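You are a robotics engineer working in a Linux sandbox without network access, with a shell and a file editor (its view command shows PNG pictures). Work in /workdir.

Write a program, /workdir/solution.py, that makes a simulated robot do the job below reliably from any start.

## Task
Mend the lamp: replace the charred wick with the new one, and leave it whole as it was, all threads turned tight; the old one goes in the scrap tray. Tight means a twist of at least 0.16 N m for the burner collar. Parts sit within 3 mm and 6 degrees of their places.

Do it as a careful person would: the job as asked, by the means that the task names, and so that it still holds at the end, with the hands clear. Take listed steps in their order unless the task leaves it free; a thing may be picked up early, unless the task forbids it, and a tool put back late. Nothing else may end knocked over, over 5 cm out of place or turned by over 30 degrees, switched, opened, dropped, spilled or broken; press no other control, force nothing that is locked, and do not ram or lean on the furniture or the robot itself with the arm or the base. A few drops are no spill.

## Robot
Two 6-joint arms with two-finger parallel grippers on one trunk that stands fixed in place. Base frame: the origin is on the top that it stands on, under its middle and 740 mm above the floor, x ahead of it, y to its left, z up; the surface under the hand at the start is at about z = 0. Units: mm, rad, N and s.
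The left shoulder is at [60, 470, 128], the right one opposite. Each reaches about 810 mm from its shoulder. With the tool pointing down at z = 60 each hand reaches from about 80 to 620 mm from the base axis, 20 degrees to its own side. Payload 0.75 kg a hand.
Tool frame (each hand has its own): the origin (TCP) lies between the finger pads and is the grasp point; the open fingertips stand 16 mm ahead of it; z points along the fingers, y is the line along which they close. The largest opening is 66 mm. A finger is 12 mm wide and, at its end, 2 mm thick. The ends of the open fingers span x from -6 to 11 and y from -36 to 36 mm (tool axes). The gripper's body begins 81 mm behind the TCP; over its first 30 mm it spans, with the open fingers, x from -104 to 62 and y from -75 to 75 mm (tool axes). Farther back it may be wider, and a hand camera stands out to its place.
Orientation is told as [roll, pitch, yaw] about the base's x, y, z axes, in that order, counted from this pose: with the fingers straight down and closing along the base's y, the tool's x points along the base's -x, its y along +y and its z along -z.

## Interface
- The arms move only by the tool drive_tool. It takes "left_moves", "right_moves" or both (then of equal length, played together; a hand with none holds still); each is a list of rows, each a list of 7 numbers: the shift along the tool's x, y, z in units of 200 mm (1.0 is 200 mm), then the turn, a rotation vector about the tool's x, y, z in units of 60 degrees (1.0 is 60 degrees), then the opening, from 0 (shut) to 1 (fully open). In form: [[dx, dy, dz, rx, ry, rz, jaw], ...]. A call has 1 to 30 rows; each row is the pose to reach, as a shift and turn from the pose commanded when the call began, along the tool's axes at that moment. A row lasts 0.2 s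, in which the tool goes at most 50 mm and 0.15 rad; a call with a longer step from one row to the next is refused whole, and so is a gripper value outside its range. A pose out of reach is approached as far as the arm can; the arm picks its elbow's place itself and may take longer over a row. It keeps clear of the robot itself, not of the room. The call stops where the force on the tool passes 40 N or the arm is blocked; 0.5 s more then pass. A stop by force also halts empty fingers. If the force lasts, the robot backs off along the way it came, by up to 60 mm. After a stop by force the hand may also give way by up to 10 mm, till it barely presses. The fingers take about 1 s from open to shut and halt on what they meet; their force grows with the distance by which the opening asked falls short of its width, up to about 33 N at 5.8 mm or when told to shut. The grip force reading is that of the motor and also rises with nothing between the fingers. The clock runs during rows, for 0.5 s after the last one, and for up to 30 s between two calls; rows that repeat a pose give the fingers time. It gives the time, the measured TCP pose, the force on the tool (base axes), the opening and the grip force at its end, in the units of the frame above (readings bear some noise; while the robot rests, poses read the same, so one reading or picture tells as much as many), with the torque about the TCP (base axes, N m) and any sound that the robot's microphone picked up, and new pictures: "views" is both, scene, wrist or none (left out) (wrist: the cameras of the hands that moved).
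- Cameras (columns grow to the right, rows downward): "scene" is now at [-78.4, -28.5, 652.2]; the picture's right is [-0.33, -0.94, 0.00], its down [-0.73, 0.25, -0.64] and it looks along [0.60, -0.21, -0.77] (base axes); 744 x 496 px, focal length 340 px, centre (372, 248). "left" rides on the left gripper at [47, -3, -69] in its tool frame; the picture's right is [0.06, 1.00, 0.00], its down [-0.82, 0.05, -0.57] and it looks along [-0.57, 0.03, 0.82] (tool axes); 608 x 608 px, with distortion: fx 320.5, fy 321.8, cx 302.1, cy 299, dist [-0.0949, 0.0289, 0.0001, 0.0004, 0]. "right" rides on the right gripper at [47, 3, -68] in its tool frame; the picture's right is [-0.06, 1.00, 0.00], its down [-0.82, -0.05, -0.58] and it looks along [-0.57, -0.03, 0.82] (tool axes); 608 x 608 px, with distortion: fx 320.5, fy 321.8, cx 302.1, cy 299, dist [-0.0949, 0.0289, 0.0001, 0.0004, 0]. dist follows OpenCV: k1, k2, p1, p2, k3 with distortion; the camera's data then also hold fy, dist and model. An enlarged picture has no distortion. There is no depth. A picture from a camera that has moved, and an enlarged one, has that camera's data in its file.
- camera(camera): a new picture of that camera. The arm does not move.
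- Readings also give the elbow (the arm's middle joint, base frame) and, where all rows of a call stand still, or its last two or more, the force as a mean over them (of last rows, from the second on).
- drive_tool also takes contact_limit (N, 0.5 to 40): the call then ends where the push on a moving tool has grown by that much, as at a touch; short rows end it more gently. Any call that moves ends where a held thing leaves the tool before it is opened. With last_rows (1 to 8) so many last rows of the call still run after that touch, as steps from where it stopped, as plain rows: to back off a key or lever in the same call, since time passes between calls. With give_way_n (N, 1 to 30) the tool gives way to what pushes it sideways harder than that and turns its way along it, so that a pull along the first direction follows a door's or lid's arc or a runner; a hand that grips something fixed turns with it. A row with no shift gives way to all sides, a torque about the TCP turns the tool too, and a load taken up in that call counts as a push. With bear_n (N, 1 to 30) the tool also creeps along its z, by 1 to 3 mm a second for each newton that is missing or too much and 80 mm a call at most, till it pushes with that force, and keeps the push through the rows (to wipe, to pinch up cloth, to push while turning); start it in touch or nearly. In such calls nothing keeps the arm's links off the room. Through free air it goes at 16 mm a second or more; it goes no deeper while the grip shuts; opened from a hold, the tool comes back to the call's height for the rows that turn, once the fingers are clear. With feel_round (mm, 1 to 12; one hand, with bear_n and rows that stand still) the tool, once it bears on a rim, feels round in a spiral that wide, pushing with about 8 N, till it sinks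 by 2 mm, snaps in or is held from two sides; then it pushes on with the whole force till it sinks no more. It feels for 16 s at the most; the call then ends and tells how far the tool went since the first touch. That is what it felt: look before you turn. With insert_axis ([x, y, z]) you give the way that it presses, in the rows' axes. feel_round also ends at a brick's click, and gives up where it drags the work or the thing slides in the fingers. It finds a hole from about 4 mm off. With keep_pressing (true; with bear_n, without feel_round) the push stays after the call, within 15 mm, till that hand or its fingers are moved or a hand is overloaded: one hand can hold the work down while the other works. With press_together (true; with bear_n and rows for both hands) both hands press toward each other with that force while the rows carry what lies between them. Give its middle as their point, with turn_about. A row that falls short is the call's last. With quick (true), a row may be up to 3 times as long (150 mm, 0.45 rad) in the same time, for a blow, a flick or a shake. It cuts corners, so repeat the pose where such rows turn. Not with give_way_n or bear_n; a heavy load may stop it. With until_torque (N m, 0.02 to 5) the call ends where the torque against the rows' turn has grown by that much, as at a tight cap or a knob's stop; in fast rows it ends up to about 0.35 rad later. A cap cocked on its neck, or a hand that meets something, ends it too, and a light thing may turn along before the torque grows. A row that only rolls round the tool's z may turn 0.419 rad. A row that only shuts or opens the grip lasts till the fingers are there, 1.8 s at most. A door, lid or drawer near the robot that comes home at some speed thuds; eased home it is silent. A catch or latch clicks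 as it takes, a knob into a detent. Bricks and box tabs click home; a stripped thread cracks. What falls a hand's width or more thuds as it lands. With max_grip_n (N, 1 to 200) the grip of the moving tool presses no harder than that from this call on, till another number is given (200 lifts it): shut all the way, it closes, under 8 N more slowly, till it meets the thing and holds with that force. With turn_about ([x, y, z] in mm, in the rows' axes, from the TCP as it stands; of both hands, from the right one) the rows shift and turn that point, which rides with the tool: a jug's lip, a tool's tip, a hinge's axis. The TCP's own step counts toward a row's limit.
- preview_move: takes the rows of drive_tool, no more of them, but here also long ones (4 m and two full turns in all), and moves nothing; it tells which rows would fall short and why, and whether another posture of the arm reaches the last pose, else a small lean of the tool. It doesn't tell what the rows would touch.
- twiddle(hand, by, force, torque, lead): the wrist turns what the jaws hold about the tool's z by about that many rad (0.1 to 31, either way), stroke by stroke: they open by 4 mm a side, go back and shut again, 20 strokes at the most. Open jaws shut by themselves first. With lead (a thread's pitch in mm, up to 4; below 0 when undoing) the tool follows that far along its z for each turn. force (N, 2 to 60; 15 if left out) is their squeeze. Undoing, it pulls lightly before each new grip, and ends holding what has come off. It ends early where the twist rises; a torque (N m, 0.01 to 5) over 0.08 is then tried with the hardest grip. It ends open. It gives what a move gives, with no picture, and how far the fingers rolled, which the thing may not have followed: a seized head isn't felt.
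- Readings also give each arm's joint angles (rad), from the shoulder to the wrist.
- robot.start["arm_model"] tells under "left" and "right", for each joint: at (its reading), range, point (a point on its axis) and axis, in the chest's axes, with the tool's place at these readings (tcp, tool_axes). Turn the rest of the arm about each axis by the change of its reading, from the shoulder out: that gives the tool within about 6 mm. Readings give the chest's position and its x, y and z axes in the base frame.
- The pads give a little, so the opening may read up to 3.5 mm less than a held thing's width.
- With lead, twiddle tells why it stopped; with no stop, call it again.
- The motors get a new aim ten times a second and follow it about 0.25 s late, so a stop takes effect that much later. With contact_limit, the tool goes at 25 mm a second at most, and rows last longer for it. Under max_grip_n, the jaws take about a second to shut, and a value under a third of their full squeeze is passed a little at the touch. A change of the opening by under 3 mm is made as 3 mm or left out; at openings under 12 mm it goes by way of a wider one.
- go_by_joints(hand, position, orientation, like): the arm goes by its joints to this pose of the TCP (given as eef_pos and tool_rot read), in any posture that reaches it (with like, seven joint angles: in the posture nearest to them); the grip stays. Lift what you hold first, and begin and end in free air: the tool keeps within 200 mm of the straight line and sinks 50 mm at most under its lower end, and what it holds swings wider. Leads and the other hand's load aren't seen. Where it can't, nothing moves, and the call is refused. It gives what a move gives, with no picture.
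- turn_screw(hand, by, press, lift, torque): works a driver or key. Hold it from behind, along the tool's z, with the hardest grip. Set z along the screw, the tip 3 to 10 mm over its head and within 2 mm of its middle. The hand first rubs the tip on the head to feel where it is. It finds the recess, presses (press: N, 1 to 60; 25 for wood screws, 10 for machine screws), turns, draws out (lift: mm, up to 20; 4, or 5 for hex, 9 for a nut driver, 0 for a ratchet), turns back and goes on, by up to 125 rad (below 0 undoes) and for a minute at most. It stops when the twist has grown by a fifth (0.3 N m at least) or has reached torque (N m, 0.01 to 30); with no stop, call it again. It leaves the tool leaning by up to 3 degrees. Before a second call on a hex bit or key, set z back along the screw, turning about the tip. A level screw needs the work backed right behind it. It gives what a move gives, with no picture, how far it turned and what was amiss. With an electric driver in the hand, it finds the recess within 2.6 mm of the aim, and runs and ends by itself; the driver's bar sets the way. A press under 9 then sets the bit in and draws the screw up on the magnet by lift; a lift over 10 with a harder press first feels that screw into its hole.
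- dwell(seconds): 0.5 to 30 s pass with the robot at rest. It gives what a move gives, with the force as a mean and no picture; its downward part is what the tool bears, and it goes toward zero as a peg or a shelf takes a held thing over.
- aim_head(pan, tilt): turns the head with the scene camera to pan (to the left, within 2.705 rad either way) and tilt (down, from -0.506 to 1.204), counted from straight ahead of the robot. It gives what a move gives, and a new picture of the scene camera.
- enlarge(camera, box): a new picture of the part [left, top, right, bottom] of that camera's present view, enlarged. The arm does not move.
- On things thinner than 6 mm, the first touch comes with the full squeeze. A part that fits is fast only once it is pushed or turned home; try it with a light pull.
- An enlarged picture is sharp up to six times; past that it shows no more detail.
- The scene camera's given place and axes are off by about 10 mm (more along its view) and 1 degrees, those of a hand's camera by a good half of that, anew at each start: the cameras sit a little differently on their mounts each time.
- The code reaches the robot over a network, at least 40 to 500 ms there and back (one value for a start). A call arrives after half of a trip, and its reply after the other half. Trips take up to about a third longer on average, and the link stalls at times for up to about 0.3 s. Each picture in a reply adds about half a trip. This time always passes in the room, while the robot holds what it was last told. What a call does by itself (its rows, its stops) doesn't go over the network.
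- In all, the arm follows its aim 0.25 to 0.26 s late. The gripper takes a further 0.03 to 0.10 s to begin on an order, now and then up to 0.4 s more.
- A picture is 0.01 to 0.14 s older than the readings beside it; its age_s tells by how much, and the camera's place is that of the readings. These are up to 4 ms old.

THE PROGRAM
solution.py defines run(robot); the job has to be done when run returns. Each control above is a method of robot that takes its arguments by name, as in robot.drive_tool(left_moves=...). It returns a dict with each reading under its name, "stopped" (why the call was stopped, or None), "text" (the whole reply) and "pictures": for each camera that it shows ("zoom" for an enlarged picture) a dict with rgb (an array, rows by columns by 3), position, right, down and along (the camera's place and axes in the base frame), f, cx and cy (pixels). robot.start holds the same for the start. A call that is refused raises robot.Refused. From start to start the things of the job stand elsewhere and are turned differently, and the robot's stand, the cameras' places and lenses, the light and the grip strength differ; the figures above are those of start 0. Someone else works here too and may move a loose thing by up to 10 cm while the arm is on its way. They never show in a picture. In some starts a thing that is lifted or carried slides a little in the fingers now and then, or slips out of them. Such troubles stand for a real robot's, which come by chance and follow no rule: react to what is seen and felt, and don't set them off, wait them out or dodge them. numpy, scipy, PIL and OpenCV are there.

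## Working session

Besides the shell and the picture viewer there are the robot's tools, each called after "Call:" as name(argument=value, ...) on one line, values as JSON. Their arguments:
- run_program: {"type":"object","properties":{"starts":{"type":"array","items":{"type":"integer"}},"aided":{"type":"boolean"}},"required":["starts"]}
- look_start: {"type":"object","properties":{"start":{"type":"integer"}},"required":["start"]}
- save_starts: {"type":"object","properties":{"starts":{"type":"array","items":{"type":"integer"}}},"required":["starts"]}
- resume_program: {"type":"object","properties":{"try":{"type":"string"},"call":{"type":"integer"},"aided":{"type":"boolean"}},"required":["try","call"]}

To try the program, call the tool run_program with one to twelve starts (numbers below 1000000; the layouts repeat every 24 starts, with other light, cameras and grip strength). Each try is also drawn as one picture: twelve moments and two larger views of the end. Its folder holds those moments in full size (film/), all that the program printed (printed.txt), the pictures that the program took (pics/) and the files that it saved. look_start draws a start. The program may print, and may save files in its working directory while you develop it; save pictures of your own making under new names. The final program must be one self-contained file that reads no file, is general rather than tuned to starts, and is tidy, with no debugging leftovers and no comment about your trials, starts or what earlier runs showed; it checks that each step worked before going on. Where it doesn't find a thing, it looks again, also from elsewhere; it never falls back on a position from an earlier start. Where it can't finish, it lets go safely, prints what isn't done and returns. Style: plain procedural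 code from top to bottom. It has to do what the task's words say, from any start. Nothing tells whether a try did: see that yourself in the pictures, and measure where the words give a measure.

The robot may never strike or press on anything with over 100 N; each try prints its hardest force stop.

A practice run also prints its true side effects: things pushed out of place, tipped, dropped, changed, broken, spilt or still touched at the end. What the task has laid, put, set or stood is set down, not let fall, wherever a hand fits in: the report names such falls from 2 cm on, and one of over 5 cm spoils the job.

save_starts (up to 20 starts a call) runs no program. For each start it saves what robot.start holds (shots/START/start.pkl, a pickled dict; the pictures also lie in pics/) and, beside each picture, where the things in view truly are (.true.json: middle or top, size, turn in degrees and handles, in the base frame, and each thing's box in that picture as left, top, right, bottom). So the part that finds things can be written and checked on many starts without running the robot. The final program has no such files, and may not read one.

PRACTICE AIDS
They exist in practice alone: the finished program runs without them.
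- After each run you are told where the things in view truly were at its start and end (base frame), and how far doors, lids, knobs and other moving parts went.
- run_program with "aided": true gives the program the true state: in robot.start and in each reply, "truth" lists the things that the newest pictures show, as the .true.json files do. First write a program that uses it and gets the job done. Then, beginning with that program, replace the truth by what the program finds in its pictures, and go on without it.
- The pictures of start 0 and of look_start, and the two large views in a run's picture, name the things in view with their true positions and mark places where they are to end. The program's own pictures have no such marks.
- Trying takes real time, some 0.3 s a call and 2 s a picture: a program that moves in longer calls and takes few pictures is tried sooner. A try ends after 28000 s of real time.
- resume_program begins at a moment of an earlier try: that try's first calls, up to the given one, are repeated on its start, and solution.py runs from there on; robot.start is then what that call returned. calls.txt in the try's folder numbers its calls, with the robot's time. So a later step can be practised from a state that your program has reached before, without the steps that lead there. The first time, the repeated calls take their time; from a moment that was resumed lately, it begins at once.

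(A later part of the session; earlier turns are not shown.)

View /workdir/runs/031_start100/film.png

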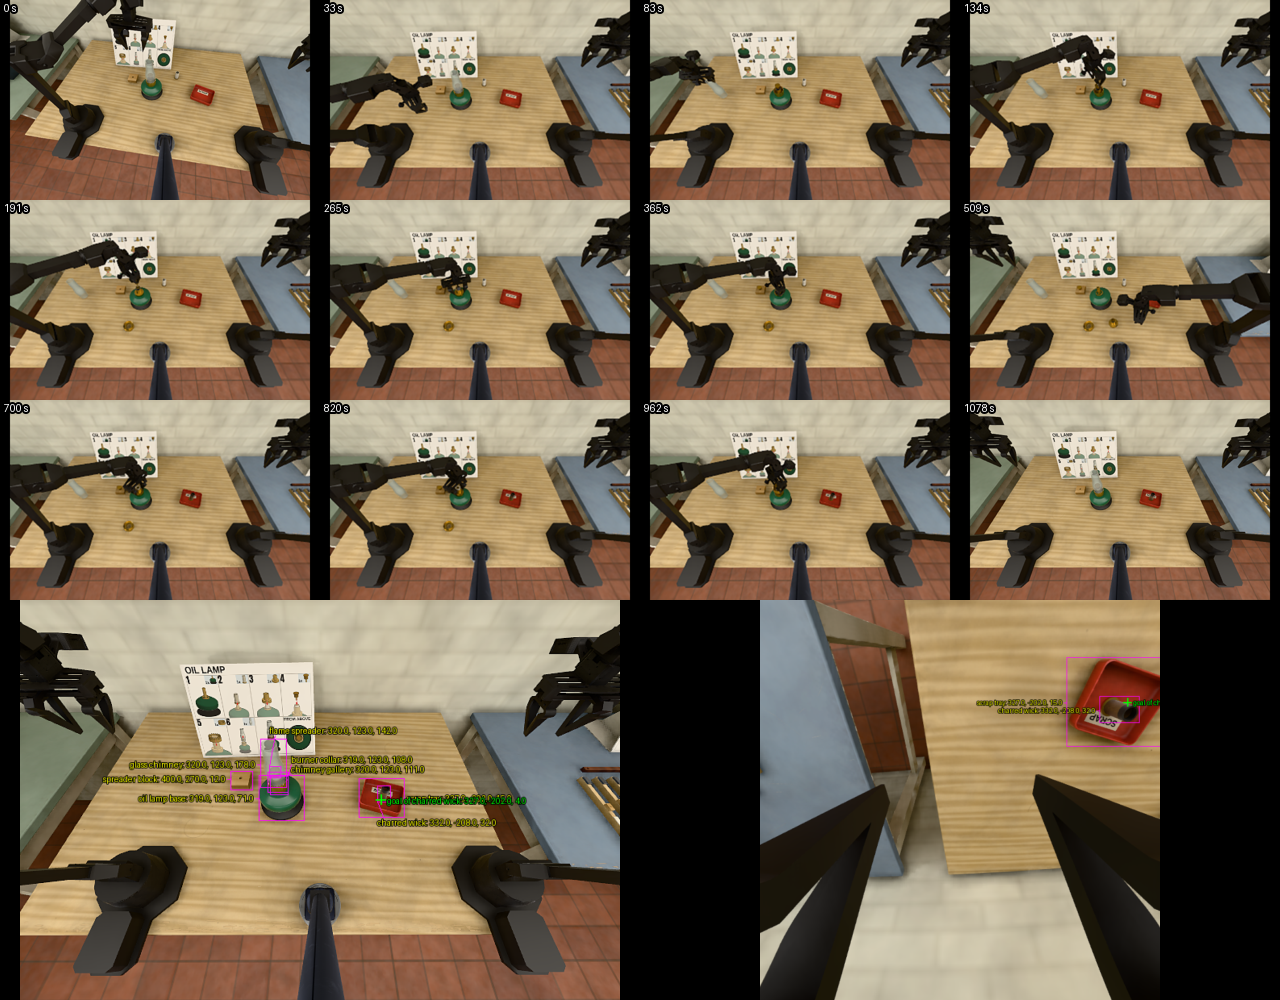

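```bash
cd /workdir && sed -n 520,1200p solution.py | cut -c1-130 | head -c 29000
```

```text
def joints_for(hand, p, axes):
    """The joint readings at which the tool truly has a pose."""
    errors = S.arm[hand].errors
    q = inverse(hand, p - at(errors[8:], 0), axes)
    return q - joint_errors(q, errors)


def reachable(hand, p, axes, margin=0.0):
    q, wrist = joints_for(hand, p, axes), p - HAND_LENGTH * axes[:, 2]
    return (bool((q > JOINT_LIMITS[0] + margin).all() and (q < JOINT_LIMITS[1] - margin).all())
            and min(gap(p, SHOULDER[hand]), gap(wrist, SHOULDER[hand]) + 50) > 165)


def tool(hand):
    return true_pose(hand, S.arm[hand].q)


def read_pose(hand):
    """The joint angles that belong to the read pose of a tool."""
    axes = Rotation.from_euler("xyz", S.readings[hand + "_tool_rot"]).as_matrix() @ TOOL_DOWN
    return inverse(hand, np.array(S.readings[hand + "_eef_pos"], float), axes)


def set_up_arm(hand):
    """Commands the pose at which the hand is, so that the commanded pose is known from here on."""
    aim, readings = read_pose(hand), S.readings
    command("go_by_joints", hand=hand, position=list(readings[hand + "_eef_pos"]),
            orientation=list(readings[hand + "_tool_rot"]), like=list(readings[hand + "_joint angles"]))
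    S.arm[hand] = SimpleNamespace(
        errors=np.zeros(10), mount=nominal_mount(hand), sights=[], views=[], jaw=1.0, slipped=False,
        q=read_joints(hand), aim=aim, biases=[np.zeros(6)], lesson=None, lead=LEAD.copy(),
        doubt=np.array([np.diag(0.3 * np.abs(row) + 0.001) ** 2 for row in LEAD]))


def send(hand, aims, **options):
    """Drives through joint aims, in rows as short as the robot asks; raises Trouble if it is stopped."""
    arm, steps = S.arm[hand], []
    for before, after in zip([arm.aim, *aims], aims):
        (p0, axes0, _), (p1, axes1, _) = forward(hand, before), forward(hand, after)
        widest = 0.38 if np.allclose(before[:5], after[:5]) else 0.135
        count = int(max(np.linalg.norm(p1 - p0) / 45, max(np.linalg.norm(rotvec(axes1 @ axes0.T)),
                                                          abs(after[5] - before[5])) / widest)) + 1
        steps += list(np.linspace(before, after, count + 1)[1:])
    for first in range(0, len(steps), 30):
        p0, axes0, _ = forward(hand, arm.aim)
        rows = []
        for q in steps[first:first + 30]:
            p, axes, _ = forward(hand, q)
            rows.append([*(axes0.T @ (p - p0) / 200).tolist(), *(rotvec(axes0.T @ axes) / np.radians(60)).tolist(),
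                         arm.jaw])
        stopped = command("drive_tool", **{hand + "_moves": rows}, views="none", **options)["stopped"]
        arm.q, arm.aim, arm.lesson = read_joints(hand) + np.mean(arm.biases[-12:], 0), q, None
        if stopped:
            arm.aim, arm.slipped = read_pose(hand), arm.slipped or "left the tool" in stopped
            arm.doubt[:, 0, 0] += 0.003 ** 2
            raise Trouble(f"the {hand} arm was stopped: {stopped}")


def lead_terms(q, way):
    return np.column_stack([np.ones(6), way, loads(q), loads(q) * way])


def learn_lead(hand):
    """Learns from the last free move how far each joint stays behind its aim."""
    arm = S.arm[hand]
    if arm.lesson is None:
        return
    (start, way, aim), arm.lesson = arm.lesson, None
    arm.doubt += np.diag([1.0, 0.2, 0, 0]) * (0.0003 + 0.003 * np.linalg.norm((arm.q - start)[1:3])) ** 2
    for j in np.flatnonzero(way):
        row = lead_terms(arm.q, way)[j]
        stuck = abs(arm.q[j] - start[j]) < 0.0007
        surprise = np.clip(aim[j] - arm.q[j] + stuck * way[j] * 0.001 - row @ arm.lead[j], -0.012, 0.012)
        gain = arm.doubt[j] @ row / (row @ arm.doubt[j] @ row + 0.002 ** 2)
        arm.lead[j] += gain * surprise
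        arm.doubt[j] -= np.outer(gain, row @ arm.doubt[j])
    arm.lead[:, 1] = np.maximum(arm.lead[:, 1], 0.3 * LEAD[:, 1])


def follow(hand, path, free=True):
    """Drives through joint readings, each joint's aim set ahead by its lead.

    At the end a small roll makes the robot take up the last aim exactly; then the leads are eased, lest a joint creep.
    """
    learn_lead(hand)
    arm = S.arm[hand]
    start, q, aims, way = arm.q, arm.q, [], np.zeros(6)
    for target in path:
        moving = np.abs(target - q) > 0.001
        way, q = np.where(moving, np.sign(target - q), way), np.where(moving, target, q)
        aims.append(q + (lead_terms(q, way) * arm.lead).sum(1))
    last, eased = aims[-1], q + (lead_terms(q, np.zeros(6)) * arm.lead).sum(1)
    send(hand, aims + [last + 0.015 * np.eye(6)[5], last, last, eased])
    arm.lesson = (start, way, last) if free else None


def shares(size, speed):
    """How much of a move is done after each row, eased at both ends."""
    count = int(np.ceil(size / speed)) + 2
    pace = np.minimum(1, np.minimum(np.arange(count) + 1, count - np.arange(count)) / 3)
    return np.cumsum(pace) / pace.sum()


def move(hand, pose, speed=12.0, free=True):
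    """Moves straight to a nearby pose at a speed in mm a row."""
    (p0, axes0), (p1, axes1) = tool(hand), pose
    swing = rotvec(axes1 @ axes0.T)
    path = [joints_for(hand, p0 + share * (p1 - p0), turn(share * swing) @ axes0)
            for share in shares(max(np.linalg.norm(p1 - p0), 100 * np.linalg.norm(swing)), speed)]
    if np.linalg.norm(true_pose(hand, path[-1])[0] - p1) > 2 or path[-1][4] > 2.19:
        raise Trouble(f"the {hand} arm can't reach {np.round(p1)}")
    follow(hand, path, free)


def lift(hand, by, speed=6.0):
    """Moves straight up by a height, or as far as the arm reaches."""
    p, axes = tool(hand)
    while by > 20 and not reachable(hand, p + UP * by, axes):
        by -= 5
    if by > 0:
        move(hand, (p + UP * by, axes), speed)


def set_jaws(hand, opening, force=None):
    learn_lead(hand)
    arm = S.arm[hand]
    arm.jaw = float(np.clip(opening / FULL_OPEN, 0, 1))
    send(hand, [arm.aim], **({} if force is None else {"max_grip_n": force}))


def in_world(hand, pic):
    """A hand camera's picture with the camera's true pose, the tool's pose and the fingers' mask."""
    position, axes = nominal_mount(hand)
    read_axes = camera_axes(pic) @ axes.T
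    q = inverse(hand, pic["position"] - read_axes @ position, read_axes)
    p, tool_axes = true_pose(hand, q)
    position, axes = S.arm[hand].mount
    pic = placed(prepared(pic), p + tool_axes @ position, tool_axes @ axes)
    return dict(pic, q=q, tool=(p, tool_axes), fingers=finger_mask(pic, p, tool_axes, width(hand)))


def look(hand):
    """A new picture; its camera's place also gives the joints more finely than their own readings."""
    pic = in_world(hand, command("camera", camera=hand)["pictures"][hand])
    S.arm[hand].q = pic["q"]
    S.arm[hand].biases.append(pic["q"] - read_joints(hand))
    return pic


def calibrate_mount(hand):
    """Finds how the camera sits on the hand from a picture of the open fingers."""
    pic = prepared(command("camera", camera=hand)["pictures"][hand])
    guesses = [(0, 0, 0), (9, 0, 0), (-9, 0, 0), (0, 0, 9), (0, 0, -9), (0, 7, 0), (0, -7, 0)]
    quality, position, axes = max((fit_mount(hand, pic, width(hand), g) for g in guesses), key=lambda fit: fit[0])
    S.arm[hand].mount = position, axes
    return quality


def add_sight(hand, pic, fit, lamp):
    """Learns the arm's errors anew from all its sights of the lamp; returns the worst misfit."""
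    arm, (p, axes) = S.arm[hand], pic["tool"]
    arm.sights.append((pic["q"], axes.T @ (fit.o + 70 * fit.a - p), axes.T @ fit.a, at(lamp, 70)))
    usual = np.array([0, 0, 0, 0, 0, 0, 0.002, 0.008, 0, 0])
    spread = np.array([0.025, 0.015, 0.015, 0.06, 0.035, 0.05, 0.003, 0.006, 12, 12])

    def misfit(x):
        errors, rows = usual + x * spread, [x]
        for q, middle, axis, place in arm.sights:
            p, axes = true_pose(hand, q, errors)
            rows += [(p + axes @ middle - place) / 0.5, (axes @ axis)[:2] / 0.004]
        return np.concatenate(rows)

    best = least_squares(misfit, (arm.errors - usual) / spread, loss="soft_l1", f_scale=2.5)
    arm.errors = usual + best.x * spread
    return float(np.abs(best.fun[10:]).max())


# ---------------------------------------------------------------- what stands where, and the way between

def add_thing(name, o, a=UP, on=None):
    """on is None for the table, or the tray, a host or a hand; on a host or in a hand the pose is counted from that."""
    S.things[name] = SimpleNamespace(o=np.array(o, float), a=a, on=on, aside=np.zeros(3))


def shape_of(name):
    return "base" if name == "lamp" else name.split()[-1]


def host_of(name):
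    """The thing that has to be seen to know where this one is."""
    return S.things[name].on if S.things[name].on in HOSTS else name


def frame_of(on):
    """Origin and axes of a hand or a host, or else of the base frame."""
    if on in HANDS:
        return tool(on)
    if on in HOSTS:
        return S.things[on].o, swing_onto(UP, S.things[on].a)
    return np.zeros(3), np.eye(3)


def pose_of(name):
    thing = S.things[name]
    origin, axes = frame_of(thing.on)
    return origin + axes @ thing.o, axes @ thing.a


def held(hand):
    return next((name for name, thing in S.things.items() if thing.on == hand), None)


def pile(name):
    """The shapes (name, height) of a thing and of all that sits straight on it."""
    riders = [(shape_of(part), thing.o[2]) for part, thing in S.things.items()
              if name in HOSTS and thing.on == name and not thing.o[:2].any()]
    return [(shape_of(name), 0.0)] + [("tube", 0.0)] * (name == "lamp") + riders


def bodies(*without):
    """The bodies of all things but the named ones and what sits on those."""
    found = []
    for name in S.things:
        if name not in without and host_of(name) not in without:
            found += stack(pile(name)[:2 if name == "lamp" else 1], *pose_of(name))
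    return found


def extent(name, a):
    """The heights over its origin of a thing's lowest and highest points when it has this axis."""
    r, z = SHAPES[shape_of(name)].p.T
    return (z * a[2] - r * np.hypot(*a[:2])).min(), (z * a[2] + r * np.hypot(*a[:2])).max()


def resting(name, place, a):
    """The origin of a thing that touches the table with this axis, its middle over a place."""
    return at(place - a * SHAPES[shape_of(name)].top / 2, -extent(name, a)[0])


def hand_balls(opening, load=None):
    """Balls (x, y, z, radius) in the tool frame that cover the hand and its load (shape, origin, axis)."""
    balls = [(55, 0, -80, 28), (0, 0, -150, 45), (0, 0, -200, 45)]
    balls += [(x, y, -106, 27) for x in (-78, -40, 0, 36) for y in (-50, 0, 50)]
    balls += [(x, side * (opening / 2 + y), z, r) for side in (1, -1)
              for x, y, z, r in ((3, 1, 12, 5), (2, 5, -4, 10), (0, 10, -24, 16), (-3, 22, -55, 26))]
    if load is not None:
        shape, o, a = SHAPES[load[0]], *load[1:]
        u, v = across(a)
        balls += [(*(o + a * z + shape.radius * (u * np.cos(t) + v * np.sin(t))), 0)
                  for z in np.linspace(0, shape.top, 4) for t in np.arange(8) * np.pi / 4]
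    return np.array(balls, float)


def clearance(hand, pose, balls, obstacles, floor=-np.inf):
    """The least distance between the arm at a pose and the obstacles, the leaflet, the robot's pole and a floor."""
    p, axes = pose
    elbow = forward(hand, inverse(hand, p, axes))[2]
    points = np.vstack([p + balls[:, :3] @ axes.T, np.linspace(p - HAND_LENGTH * axes[:, 2], elbow, 5)])
    radii = np.r_[balls[:, 3], [40.0] * 5]
    room = points[:, 2] - floor
    cylinders = [(o, a, OBSTACLE_RADIUS.get(name, SHAPES[name].radius), SHAPES[name].top) for name, o, a in obstacles]
    feet = [(at(xy + S.arm[hand].errors[8:], 0), UP, radius, top) for *xy, radius, top in ROBOT_FEET]
    for o, a, radius, top in cylinders + feet:
        z = (points - o) @ a
        out = np.array([np.linalg.norm(points - o - z[:, None] * a, axis=1) - radius, np.maximum(z - top, -z)])
        room = np.minimum(room, np.hypot(*np.maximum(out, 0)) + np.minimum(out.max(0), 0))
    if S.leaflet is not None:
        foot, front, half = S.leaflet
        d = points - foot
        room = np.minimum(room, np.max([d @ (front * 0.91 + UP * 0.42), np.abs(d @ np.cross(UP, front)) - half,
                                        points[:, 2] - 275], 0))
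    return float((room - radii).min())


def body_height(pose):
    """How far the gripper's body and its camera are above the table."""
    corners = pose[0] + np.array([[x, y, -81.0] for x in (-104, 62) for y in (-75, 75)]) @ pose[1].T
    return min(corners[:, 2].min(), (pose[0] + pose[1] @ [55, 0, -80])[2] - 28)


def balls_now(hand):
    name = held(hand)
    return hand_balls(width(hand), name and (shape_of(name), S.things[name].o, S.things[name].a))


def raised(hand, pose, height):
    """A pose lifted to a height, drawn back toward the shoulder as far as the reach asks."""
    p, axes = pose
    for back in range(0, 200, 15):
        place = at(p, max(p[2], height)) - outward(hand, p) * back
        if height <= p[2] or reachable(hand, place, axes):
            return joints_for(hand, place, axes)
    return joints_for(hand, p, axes)


def joint_path(hand, corners):
    """Joint readings, a row each, from one corner of a route to the next."""
    path = []
    for a, b in zip(corners, corners[1:]):
        (p0, axes0), (p1, axes1) = true_pose(hand, a), true_pose(hand, b)
        size = max(np.linalg.norm(p1 - p0), 230 * np.linalg.norm(rotvec(axes1 @ axes0.T)), 230 * np.abs(b - a).max())
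        path += [a + share * (b - a) for share in shares(size, 28.0)] if size > 0.5 else []
    return path or corners[-1:]


def travel(hand, pose):
    """Takes the shortest of some routes up, over and down that keeps well clear of everything."""
    start, balls, obstacles = tool(hand), balls_now(hand), bodies(held(hand))
    if not reachable(hand, *pose):
        raise Trouble(f"the {hand} arm can't reach {np.round(pose[0])}")
    ends = [(end[0], clearance(hand, end, balls, obstacles, 70)) for end in (start, pose)]
    heights = sorted({(max(a, start[0][2]), max(b, pose[0][2])) for a in range(0, 381, 45) for b in (0, a - 45, a)}
                     | {(start[0][2], max(b, pose[0][2])) for b in range(0, 381, 45)}, key=sum)
    best = -np.inf, None
    for first, second in heights:
        path = joint_path(hand, [S.arm[hand].q, raised(hand, start, first), raised(hand, pose, second),
                                 joints_for(hand, *pose)])
        spare = np.inf
        for q in path:
            step = true_pose(hand, q)
            wanted = min(TRAVEL_ROOM, *(room + 0.3 * np.linalg.norm(step[0] - p) for p, room in ends))
            spare = min(spare, clearance(hand, step, balls, obstacles, 70) - wanted + 3)
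            if spare < best[0]:
                break
        best = max(best, (spare, path), key=lambda route: route[0])
        if spare >= 0:
            break
    if best[0] < -0.5 * TRAVEL_ROOM:
        raise Trouble(f"the {hand} arm has no free way to {np.round(pose[0])}")
    follow(hand, best[1])


def rest(hand):
    """Takes a hand to its own side, out of the other's way and the head's view."""
    place = at(SHOULDER[hand] + [240, 0, 0], 325)
    if np.linalg.norm(tool(hand)[0] - place) > 40:
        travel(hand, (place, posture(hand, place)))


def take_turn(hand):
    """Only one hand at a time works between the shoulders."""
    rest(HANDS[hand == "left"])


# ---------------------------------------------------------------- finding things

def ring(radius, z, count=16):
    angle = np.arange(count) * 2 * np.pi / count
    return np.column_stack([radius * np.cos(angle), radius * np.sin(angle), np.full(count, float(z))])


def sample(pic, image, points):
    """An image's values at the pixels of points; 0 outside the picture."""
    x, y = np.moveaxis(np.round(project(pic, points)).astype(int), -1, 0)
    rows, columns = image.shape
    inside = (x >= 0) & (x < columns) & (y >= 0) & (y < rows)
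    return image[np.clip(y, 0, rows - 1), np.clip(x, 0, columns - 1)] * inside


def grid(middle, reach, step):
    ticks = np.arange(-reach, reach + 0.01, step)
    return middle + np.stack(np.meshgrid(ticks, ticks, 0.0, indexing="ij"), -1)[:, :, 0]


def coloured(pic, low, high, others):
    """1 where a pixel's tints lie within bounds and no finger, leaflet or other body is in the way."""
    mask = ((pic["tint"] > low) & (pic["tint"] < high)).all(2).astype(np.float32)
    hulls = [o + np.vstack([ring(r + 2, z) for r, z in SHAPES[name].p]) @ np.array([*across(a), a])
             for name, o, a in others if not SHAPES[name].clear or o[2] < 50]
    if S.leaflet is not None:
        foot, front, half = S.leaflet
        corners = grid(np.zeros(3), 1, 0.125) @ [half * np.cross(UP, front), 145 * UP - 65 * front, UP]
        corners += foot + 135 * UP - 50 * front
        hulls += [corners[i:i + 2, j:j + 2].reshape(4, 3) for i in range(16) for j in range(16)]
    for points in hulls:
        if ((points - pic["position"]) @ pic["along"]).min() > 10:
            cv2.fillConvexPoly(mask, cv2.convexHull(np.clip(project(pic, points), -2e4, 2e4).astype(np.int32)), 0)
    return mask if pic.get("fingers") is None else mask * (pic["fingers"] == 0)


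def on_table(places, margin=0.0):
    """Which places lie on the table's open part, between the robot and the leaflet."""
    ok = (places[..., 0] > 10 + margin) & (places[..., 0] < 680 - margin) & (np.abs(places[..., 1]) < 600 - margin)
    for x, y, radius, _ in ROBOT_FEET:
        ok &= np.hypot(places[..., 0] - x, places[..., 1] - y) > radius
    if S.leaflet is not None:
        foot, front, half = S.leaflet
        before, beside = (places - foot) @ front, np.abs((places - foot) @ np.cross(UP, front)) - half
        ok &= (before > 12 + margin) | (beside > 60 + margin)
    return ok


def vacant(places, name):
    """Which places on the table no thing but this one takes up."""
    ok = on_table(places)
    for shape, o, _ in bodies(name):
        ok = ok & (np.linalg.norm(places - o, axis=-1) > SHAPES[shape].radius + 5)
    return ok


def stances(name):
    """The axes with which a thing can rest on the table."""
    if name not in PARTS:
        return [UP]
    return [UP, -UP] + [leaning(PARTS[name].side, heading) for heading in range(0, 360, 15)]


def patch_score(pic, mask, name, o, a):
    """How much more of a thing's colour there is within it than round it, with its origin at each of some places."""
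    radius, bottom, top = LOOKS[name][:3]
    inside = np.vstack([ring(share * radius, z, 8) for share in (0.5, 0.85) for z in np.linspace(bottom, top, 3)])
    inside = inside @ np.array([*across(a), a])
    middle = inside.mean(0)
    outside = middle + ring(1.15 * max(radius, 0.9 * np.hypot(*(inside - middle).T[:2]).max()) + 7, 0, 24)
    return (sum(sample(pic, mask, o + point) for point in inside) / len(inside)
            - sum(sample(pic, mask, o + point) for point in outside) / len(outside))


def likely_places(pic, mask, name, near, reach, axes):
    """The few places on the table, with their scores, where a picture has a patch of a thing's colour and size."""
    places = grid(at(near, 0), reach, max(3.0, reach / 120))
    score = np.max([patch_score(pic, mask, name, places + resting(name, np.zeros(3), a), a)
                    for a in axes[:1] + axes[2:14:3]], 0)
    score = cv2.GaussianBlur(score, (0, 0), 1.0) * vacant(places, name)
    found = []
    while len(found) < 4 and score.max() > LEAST_PATCH:
        best = places[np.unravel_index(score.argmax(), score.shape)]
        found.append((float(score.max()), best))
        score[np.linalg.norm(places - best, axis=2) < LOOKS[name][0] + 20] = 0
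    return found


def fit_hole(pic, o, reach):
    """Fits the empty block by its hole, which is the most distinct dark spot within reach of o."""
    places, others = grid(at(o, 0), reach, 1.5).reshape(-1, 3), bodies("block")
    dark, dim = coloured(pic, *HOLE, others), pic["tint"][..., 2] < -0.8
    score = (sum(sample(pic, dark, places + point) for point in ring(2.5, BLOCK_TOP, 8))
             - sum(sample(pic, dim, places + point) for point in ring(9, BLOCK_TOP, 8)))
    fit = refine(pic, pile("block"), places[score.argmax()], UP, others, (20, 20, 0.05), 0.1, (4, 3, 2, 1.2))
    fit.quality *= sample(pic, dark, fit.o + ring(2.8, BLOCK_TOP)).mean() > 0.2
    return fit


def fit_thing(pic, name, o, a=UP, reach=0.0, sure=True):
    """Fits a thing that rests near o; unless sure, the camera's own height and lean are still in doubt."""
    shapes, others, a = pile(name), bodies(name), UP if upright(a) else a
    if name == "block" and len(shapes) == 1:
        return fit_hole(pic, o, reach)
    if reach:
        o = sweep(pic, shapes, o, a, reach, others)
    if not sure:
        return refine(pic, shapes, o, a, others, (30, 30, 25), 4.0, (9, 7, 5, 4, 3, 2, 1.5, 1.2))
    if upright(a):
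        return refine(pic, shapes, o, a, others, (20, 20, 0.7), 0.3, (3, 2, 1.2))
    return refine(pic, shapes, o, a, others, (20, 20, 2), 6.0, (4, 3, 2, 1.2))


def enlarged_scene(name, o):
    """An enlarged head picture of a thing at a place."""
    top, scale = SHAPES[shape_of(name)].top, S.scene["f"] / np.linalg.norm(o - S.scene["position"])
    half = np.clip(0.85 * max(top, 2 * LOOKS[name][0]) * scale, 42, 99) * np.array([1.5, 1.0])
    middle = np.clip(project(S.scene, o + UP * top / 2), half, np.array(S.scene["rgb"].shape[1::-1]) - half - 1)
    box = [int(v) for v in (*(middle - half), *(middle + half))]
    return prepared(command("enlarge", camera="scene", box=box)["pictures"]["zoom"])


def best_of(name, fits):
    """The best of some fits of a thing, or None if none is good enough."""
    return max((fit for fit in fits if fit and fit.quality > LOOKS[name][5]), key=lambda fit: fit.quality, default=None)


def convincing(name, fit):
    return fit is not None and fit.quality > LOOKS[name][5] + 0.15


def pick_out(pic, name, near, reach, axes=(UP,), sure=True):
    """The fit of a thing that rests with one of these axes within reach of near in a picture, or None.

    Colour tells where to try; the white wick takes on the table's in the shade, so its outline is also tried alone.
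    """
    best, mask = None, coloured(pic, *LOOKS[name][3:5], bodies(name))
    for score, place in likely_places(pic, mask, name, near, reach, axes):
        if name == "tray":
            return SimpleNamespace(o=place, a=UP, quality=score)
        view = enlarged_scene(name, place) if pic is S.scene else pic
        spread = 32 if name in ("block", "chimney") else 20
        fits = [fit_thing(view, name, resting(name, place, a), a, spread, sure) for a in axes]
        best = best_of(name, [best] + [fit for fit in fits if patch_score(pic, mask, name, fit.o, fit.a) > LEAST_PATCH])
        if convincing(name, best) and name not in PARTS:
            break
    if name == "new wick" and pic is not S.scene and not convincing(name, best):
        for shift in [np.zeros(3), *ring(min(reach, 130) * 0.55, 0, 6)]:
            fit = fit_thing(pic, name, resting(name, near + shift, axes[0]), axes[0], 45)
            if convincing(name, fit) and len(fit.weights) > 90 and vacant(fit.o, name):
                best = best_of(name, [best, fit])
    return best


def find_leaflet():
    """The leaflet's foot (middle, the way it faces, half its length), from where its white first meets the table."""
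    places = grid(np.array([600.0, 100.0, 0.0]), 450, 3.0)[70:170]
    white = sample(S.scene, coloured(S.scene, (-9, -9, 0.1), (9, -0.3, 9), bodies()), places) > 0
    white = cv2.morphologyEx(white.astype(np.uint8), cv2.MORPH_OPEN, np.ones((3, 3), np.uint8))
    columns = np.flatnonzero(white.any(0))
    foot = places[white.argmax(0)[columns], columns]
    best = foot[:0], None
    for angle in np.radians(np.arange(-40, 41)):
        front = -np.array([np.cos(angle), np.sin(angle), 0.0])
        close = np.abs((foot @ front)[:, None] - foot @ front) < 4
        if len(foot) and close.sum(1).max() > len(best[0]):
            best = foot[close[close.sum(1).argmax()]], front
    foot, front = best
    if len(foot) > 30:
        S.leaflet = (foot[0] + foot[-1]) / 2, front, max(220.0, 430 - gap(foot[0], foot[-1]) / 2)


def look_from_head():
    for hand in HANDS:
        rest(hand)
    S.scene = prepared(command("aim_head", pan=0.0, tilt=1.0)["pictures"]["scene"])


def within_tray(pic, near):
    """The place nearest to near that lies well inside the tray in a close picture, or None."""
    places = grid(near, 28, 4.0).reshape(-1, 3)
    points = np.vstack([ring(radius, z) for radius in (22, 36) for z in (0, SHAPES["tray"].top)])
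    wood, red = (sum(sample(pic, coloured(pic, *bounds, bodies("tray")), places + point) > 0 for point in points)
                 for bounds in (WOOD, LOOKS["tray"][3:5]))
    cost = np.where((wood < 4) & (red > 14), 8 * wood + np.linalg.norm(places - near, axis=1), np.inf)
    return SimpleNamespace(o=places[cost.argmin()], a=UP, quality=1.0) if np.isfinite(cost.min()) else None


def find(hand, name, reach=130.0):
    """Looks for a thing where it was, then round about, and notes where it is; returns the picture or None."""
    pic, thing = look(hand), S.things[name]
    if name == "tray":
        fit = within_tray(pic, thing.o)
    else:
        fit = best_of(name, [fit_thing(pic, name, thing.o, thing.a)])
        if not convincing(name, fit):
            fit = best_of(name, [fit, fit_thing(pic, name, thing.o, thing.a, reach if name == "block" else 25)])
        if not convincing(name, fit):
            fit = best_of(name, [fit, pick_out(pic, name, thing.o, reach, [thing.a])])
    if fit is None:
        return None
    thing.o, thing.a = fit.o, fit.a
    return pic


def fit_on_host(pic, name, host, guesses, slack=0.7, tilt=1.5):
    """Fits a part by itself on a host, from each of some poses; these and the result are counted from the host."""
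    origin, axes = frame_of(host)
    fits = [refine(pic, [(shape_of(name), 0.0)], origin + axes @ o, axes @ a, bodies(name), (slack, slack, 6), tilt,
                   (3, 2, 1.2)) for o, a in guesses]
    fit = max(fits, key=lambda fit: fit.quality)
    fit.o, fit.a = axes.T @ (fit.o - origin), axes.T @ fit.a
    return best_of(name, [fit])


def fit_lodged(pic, name, host):
    """Fits a part that may sit at any height on a host, straight or cocked."""
    heights = np.arange(seat_of(name, host) - 5, top_of(host, name) + 5, 5)
    straight = fit_on_host(pic, name, host, [(UP * height, UP) for height in heights])
    step, heights = (4, heights[2:3]) if name == "chimney" else (13, heights[1::2])
    axes = [leaning(k * step, heading) for k in range(1, 27 // step + 1) for heading in np.arange(6 * k) * 60 / k]
    cocked = fit_on_host(pic, name, host, [(UP * height, a) for height in heights for a in axes], 5.0, 10.0)
    return straight if straight and straight.quality > (cocked.quality if cocked else 0) - 0.04 else cocked


def seat_of(name, host):
    """The height of a part's origin when it rests on the lamp, in the block or in the tray."""
    if host == "lamp":
        return THREAD_START if name == "collar" else PARTS[name].seat
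    return BLOCK_SEAT if host == "block" else TRAY_FLOOR


def top_of(host, without):
    """The height of a host with all that it bears but one part."""
    return max(height + SHAPES[shape].top for shape, height in pile(host) if shape != shape_of(without))


def note_on_host(name, host, fit):
    """Notes a part's fitted pose on a host, or its seat if that is where it is; returns whether it is."""
    seat = PARTS[name].seat if host == "lamp" else BLOCK_SEAT
    seated = lean(fit.a) < 4 and gap(fit.o, UP) < 3 and seat - 3 < fit.o[2] < seat_of(name, host) + 3
    if seated:
        add_thing(name, UP * np.clip(fit.o[2], seat, seat_of(name, host)), on=host)
        S.things[name].aside = np.clip(at(fit.o, 0), -0.5, 0.5)
    else:
        add_thing(name, fit.o, fit.a, host)
    return seated


def view_of(hand, target, back, height, pitch, spin):
    """A pose from which the hand's camera sees a place, or None if it is out of reach or too near to something."""
    axes = posture(hand, target, pitch, spin)
    pose = at(target, height) + unit(at(axes[:, 0], 0)) * back, axes
    room = 22 if S.arm[hand].sights else 55
    if reachable(hand, *pose) and clearance(hand, pose, balls_now(hand), bodies(held(hand)), 60) > room:
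        return pose
    return None


def calibrate(hand):
    """Looks at the lamp from each of the views that is open now and new to this arm, and learns the arm's errors."""
    arm, lamp = S.arm[hand], S.things["lamp"]
    for view in LAMP_VIEWS:
        pose = None if view in arm.views else view_of(hand, lamp.o, *view)
        if pose is None:
            continue
        take_turn(hand)
        travel(hand, pose)
        pic = look(hand)
        fit = pick_out(pic, "lamp", lamp.o, 160, sure=False)
        arm.views.append(view)
        if fit and gap(fit.o, lamp.o) > (60, 25, 12)[mi
```

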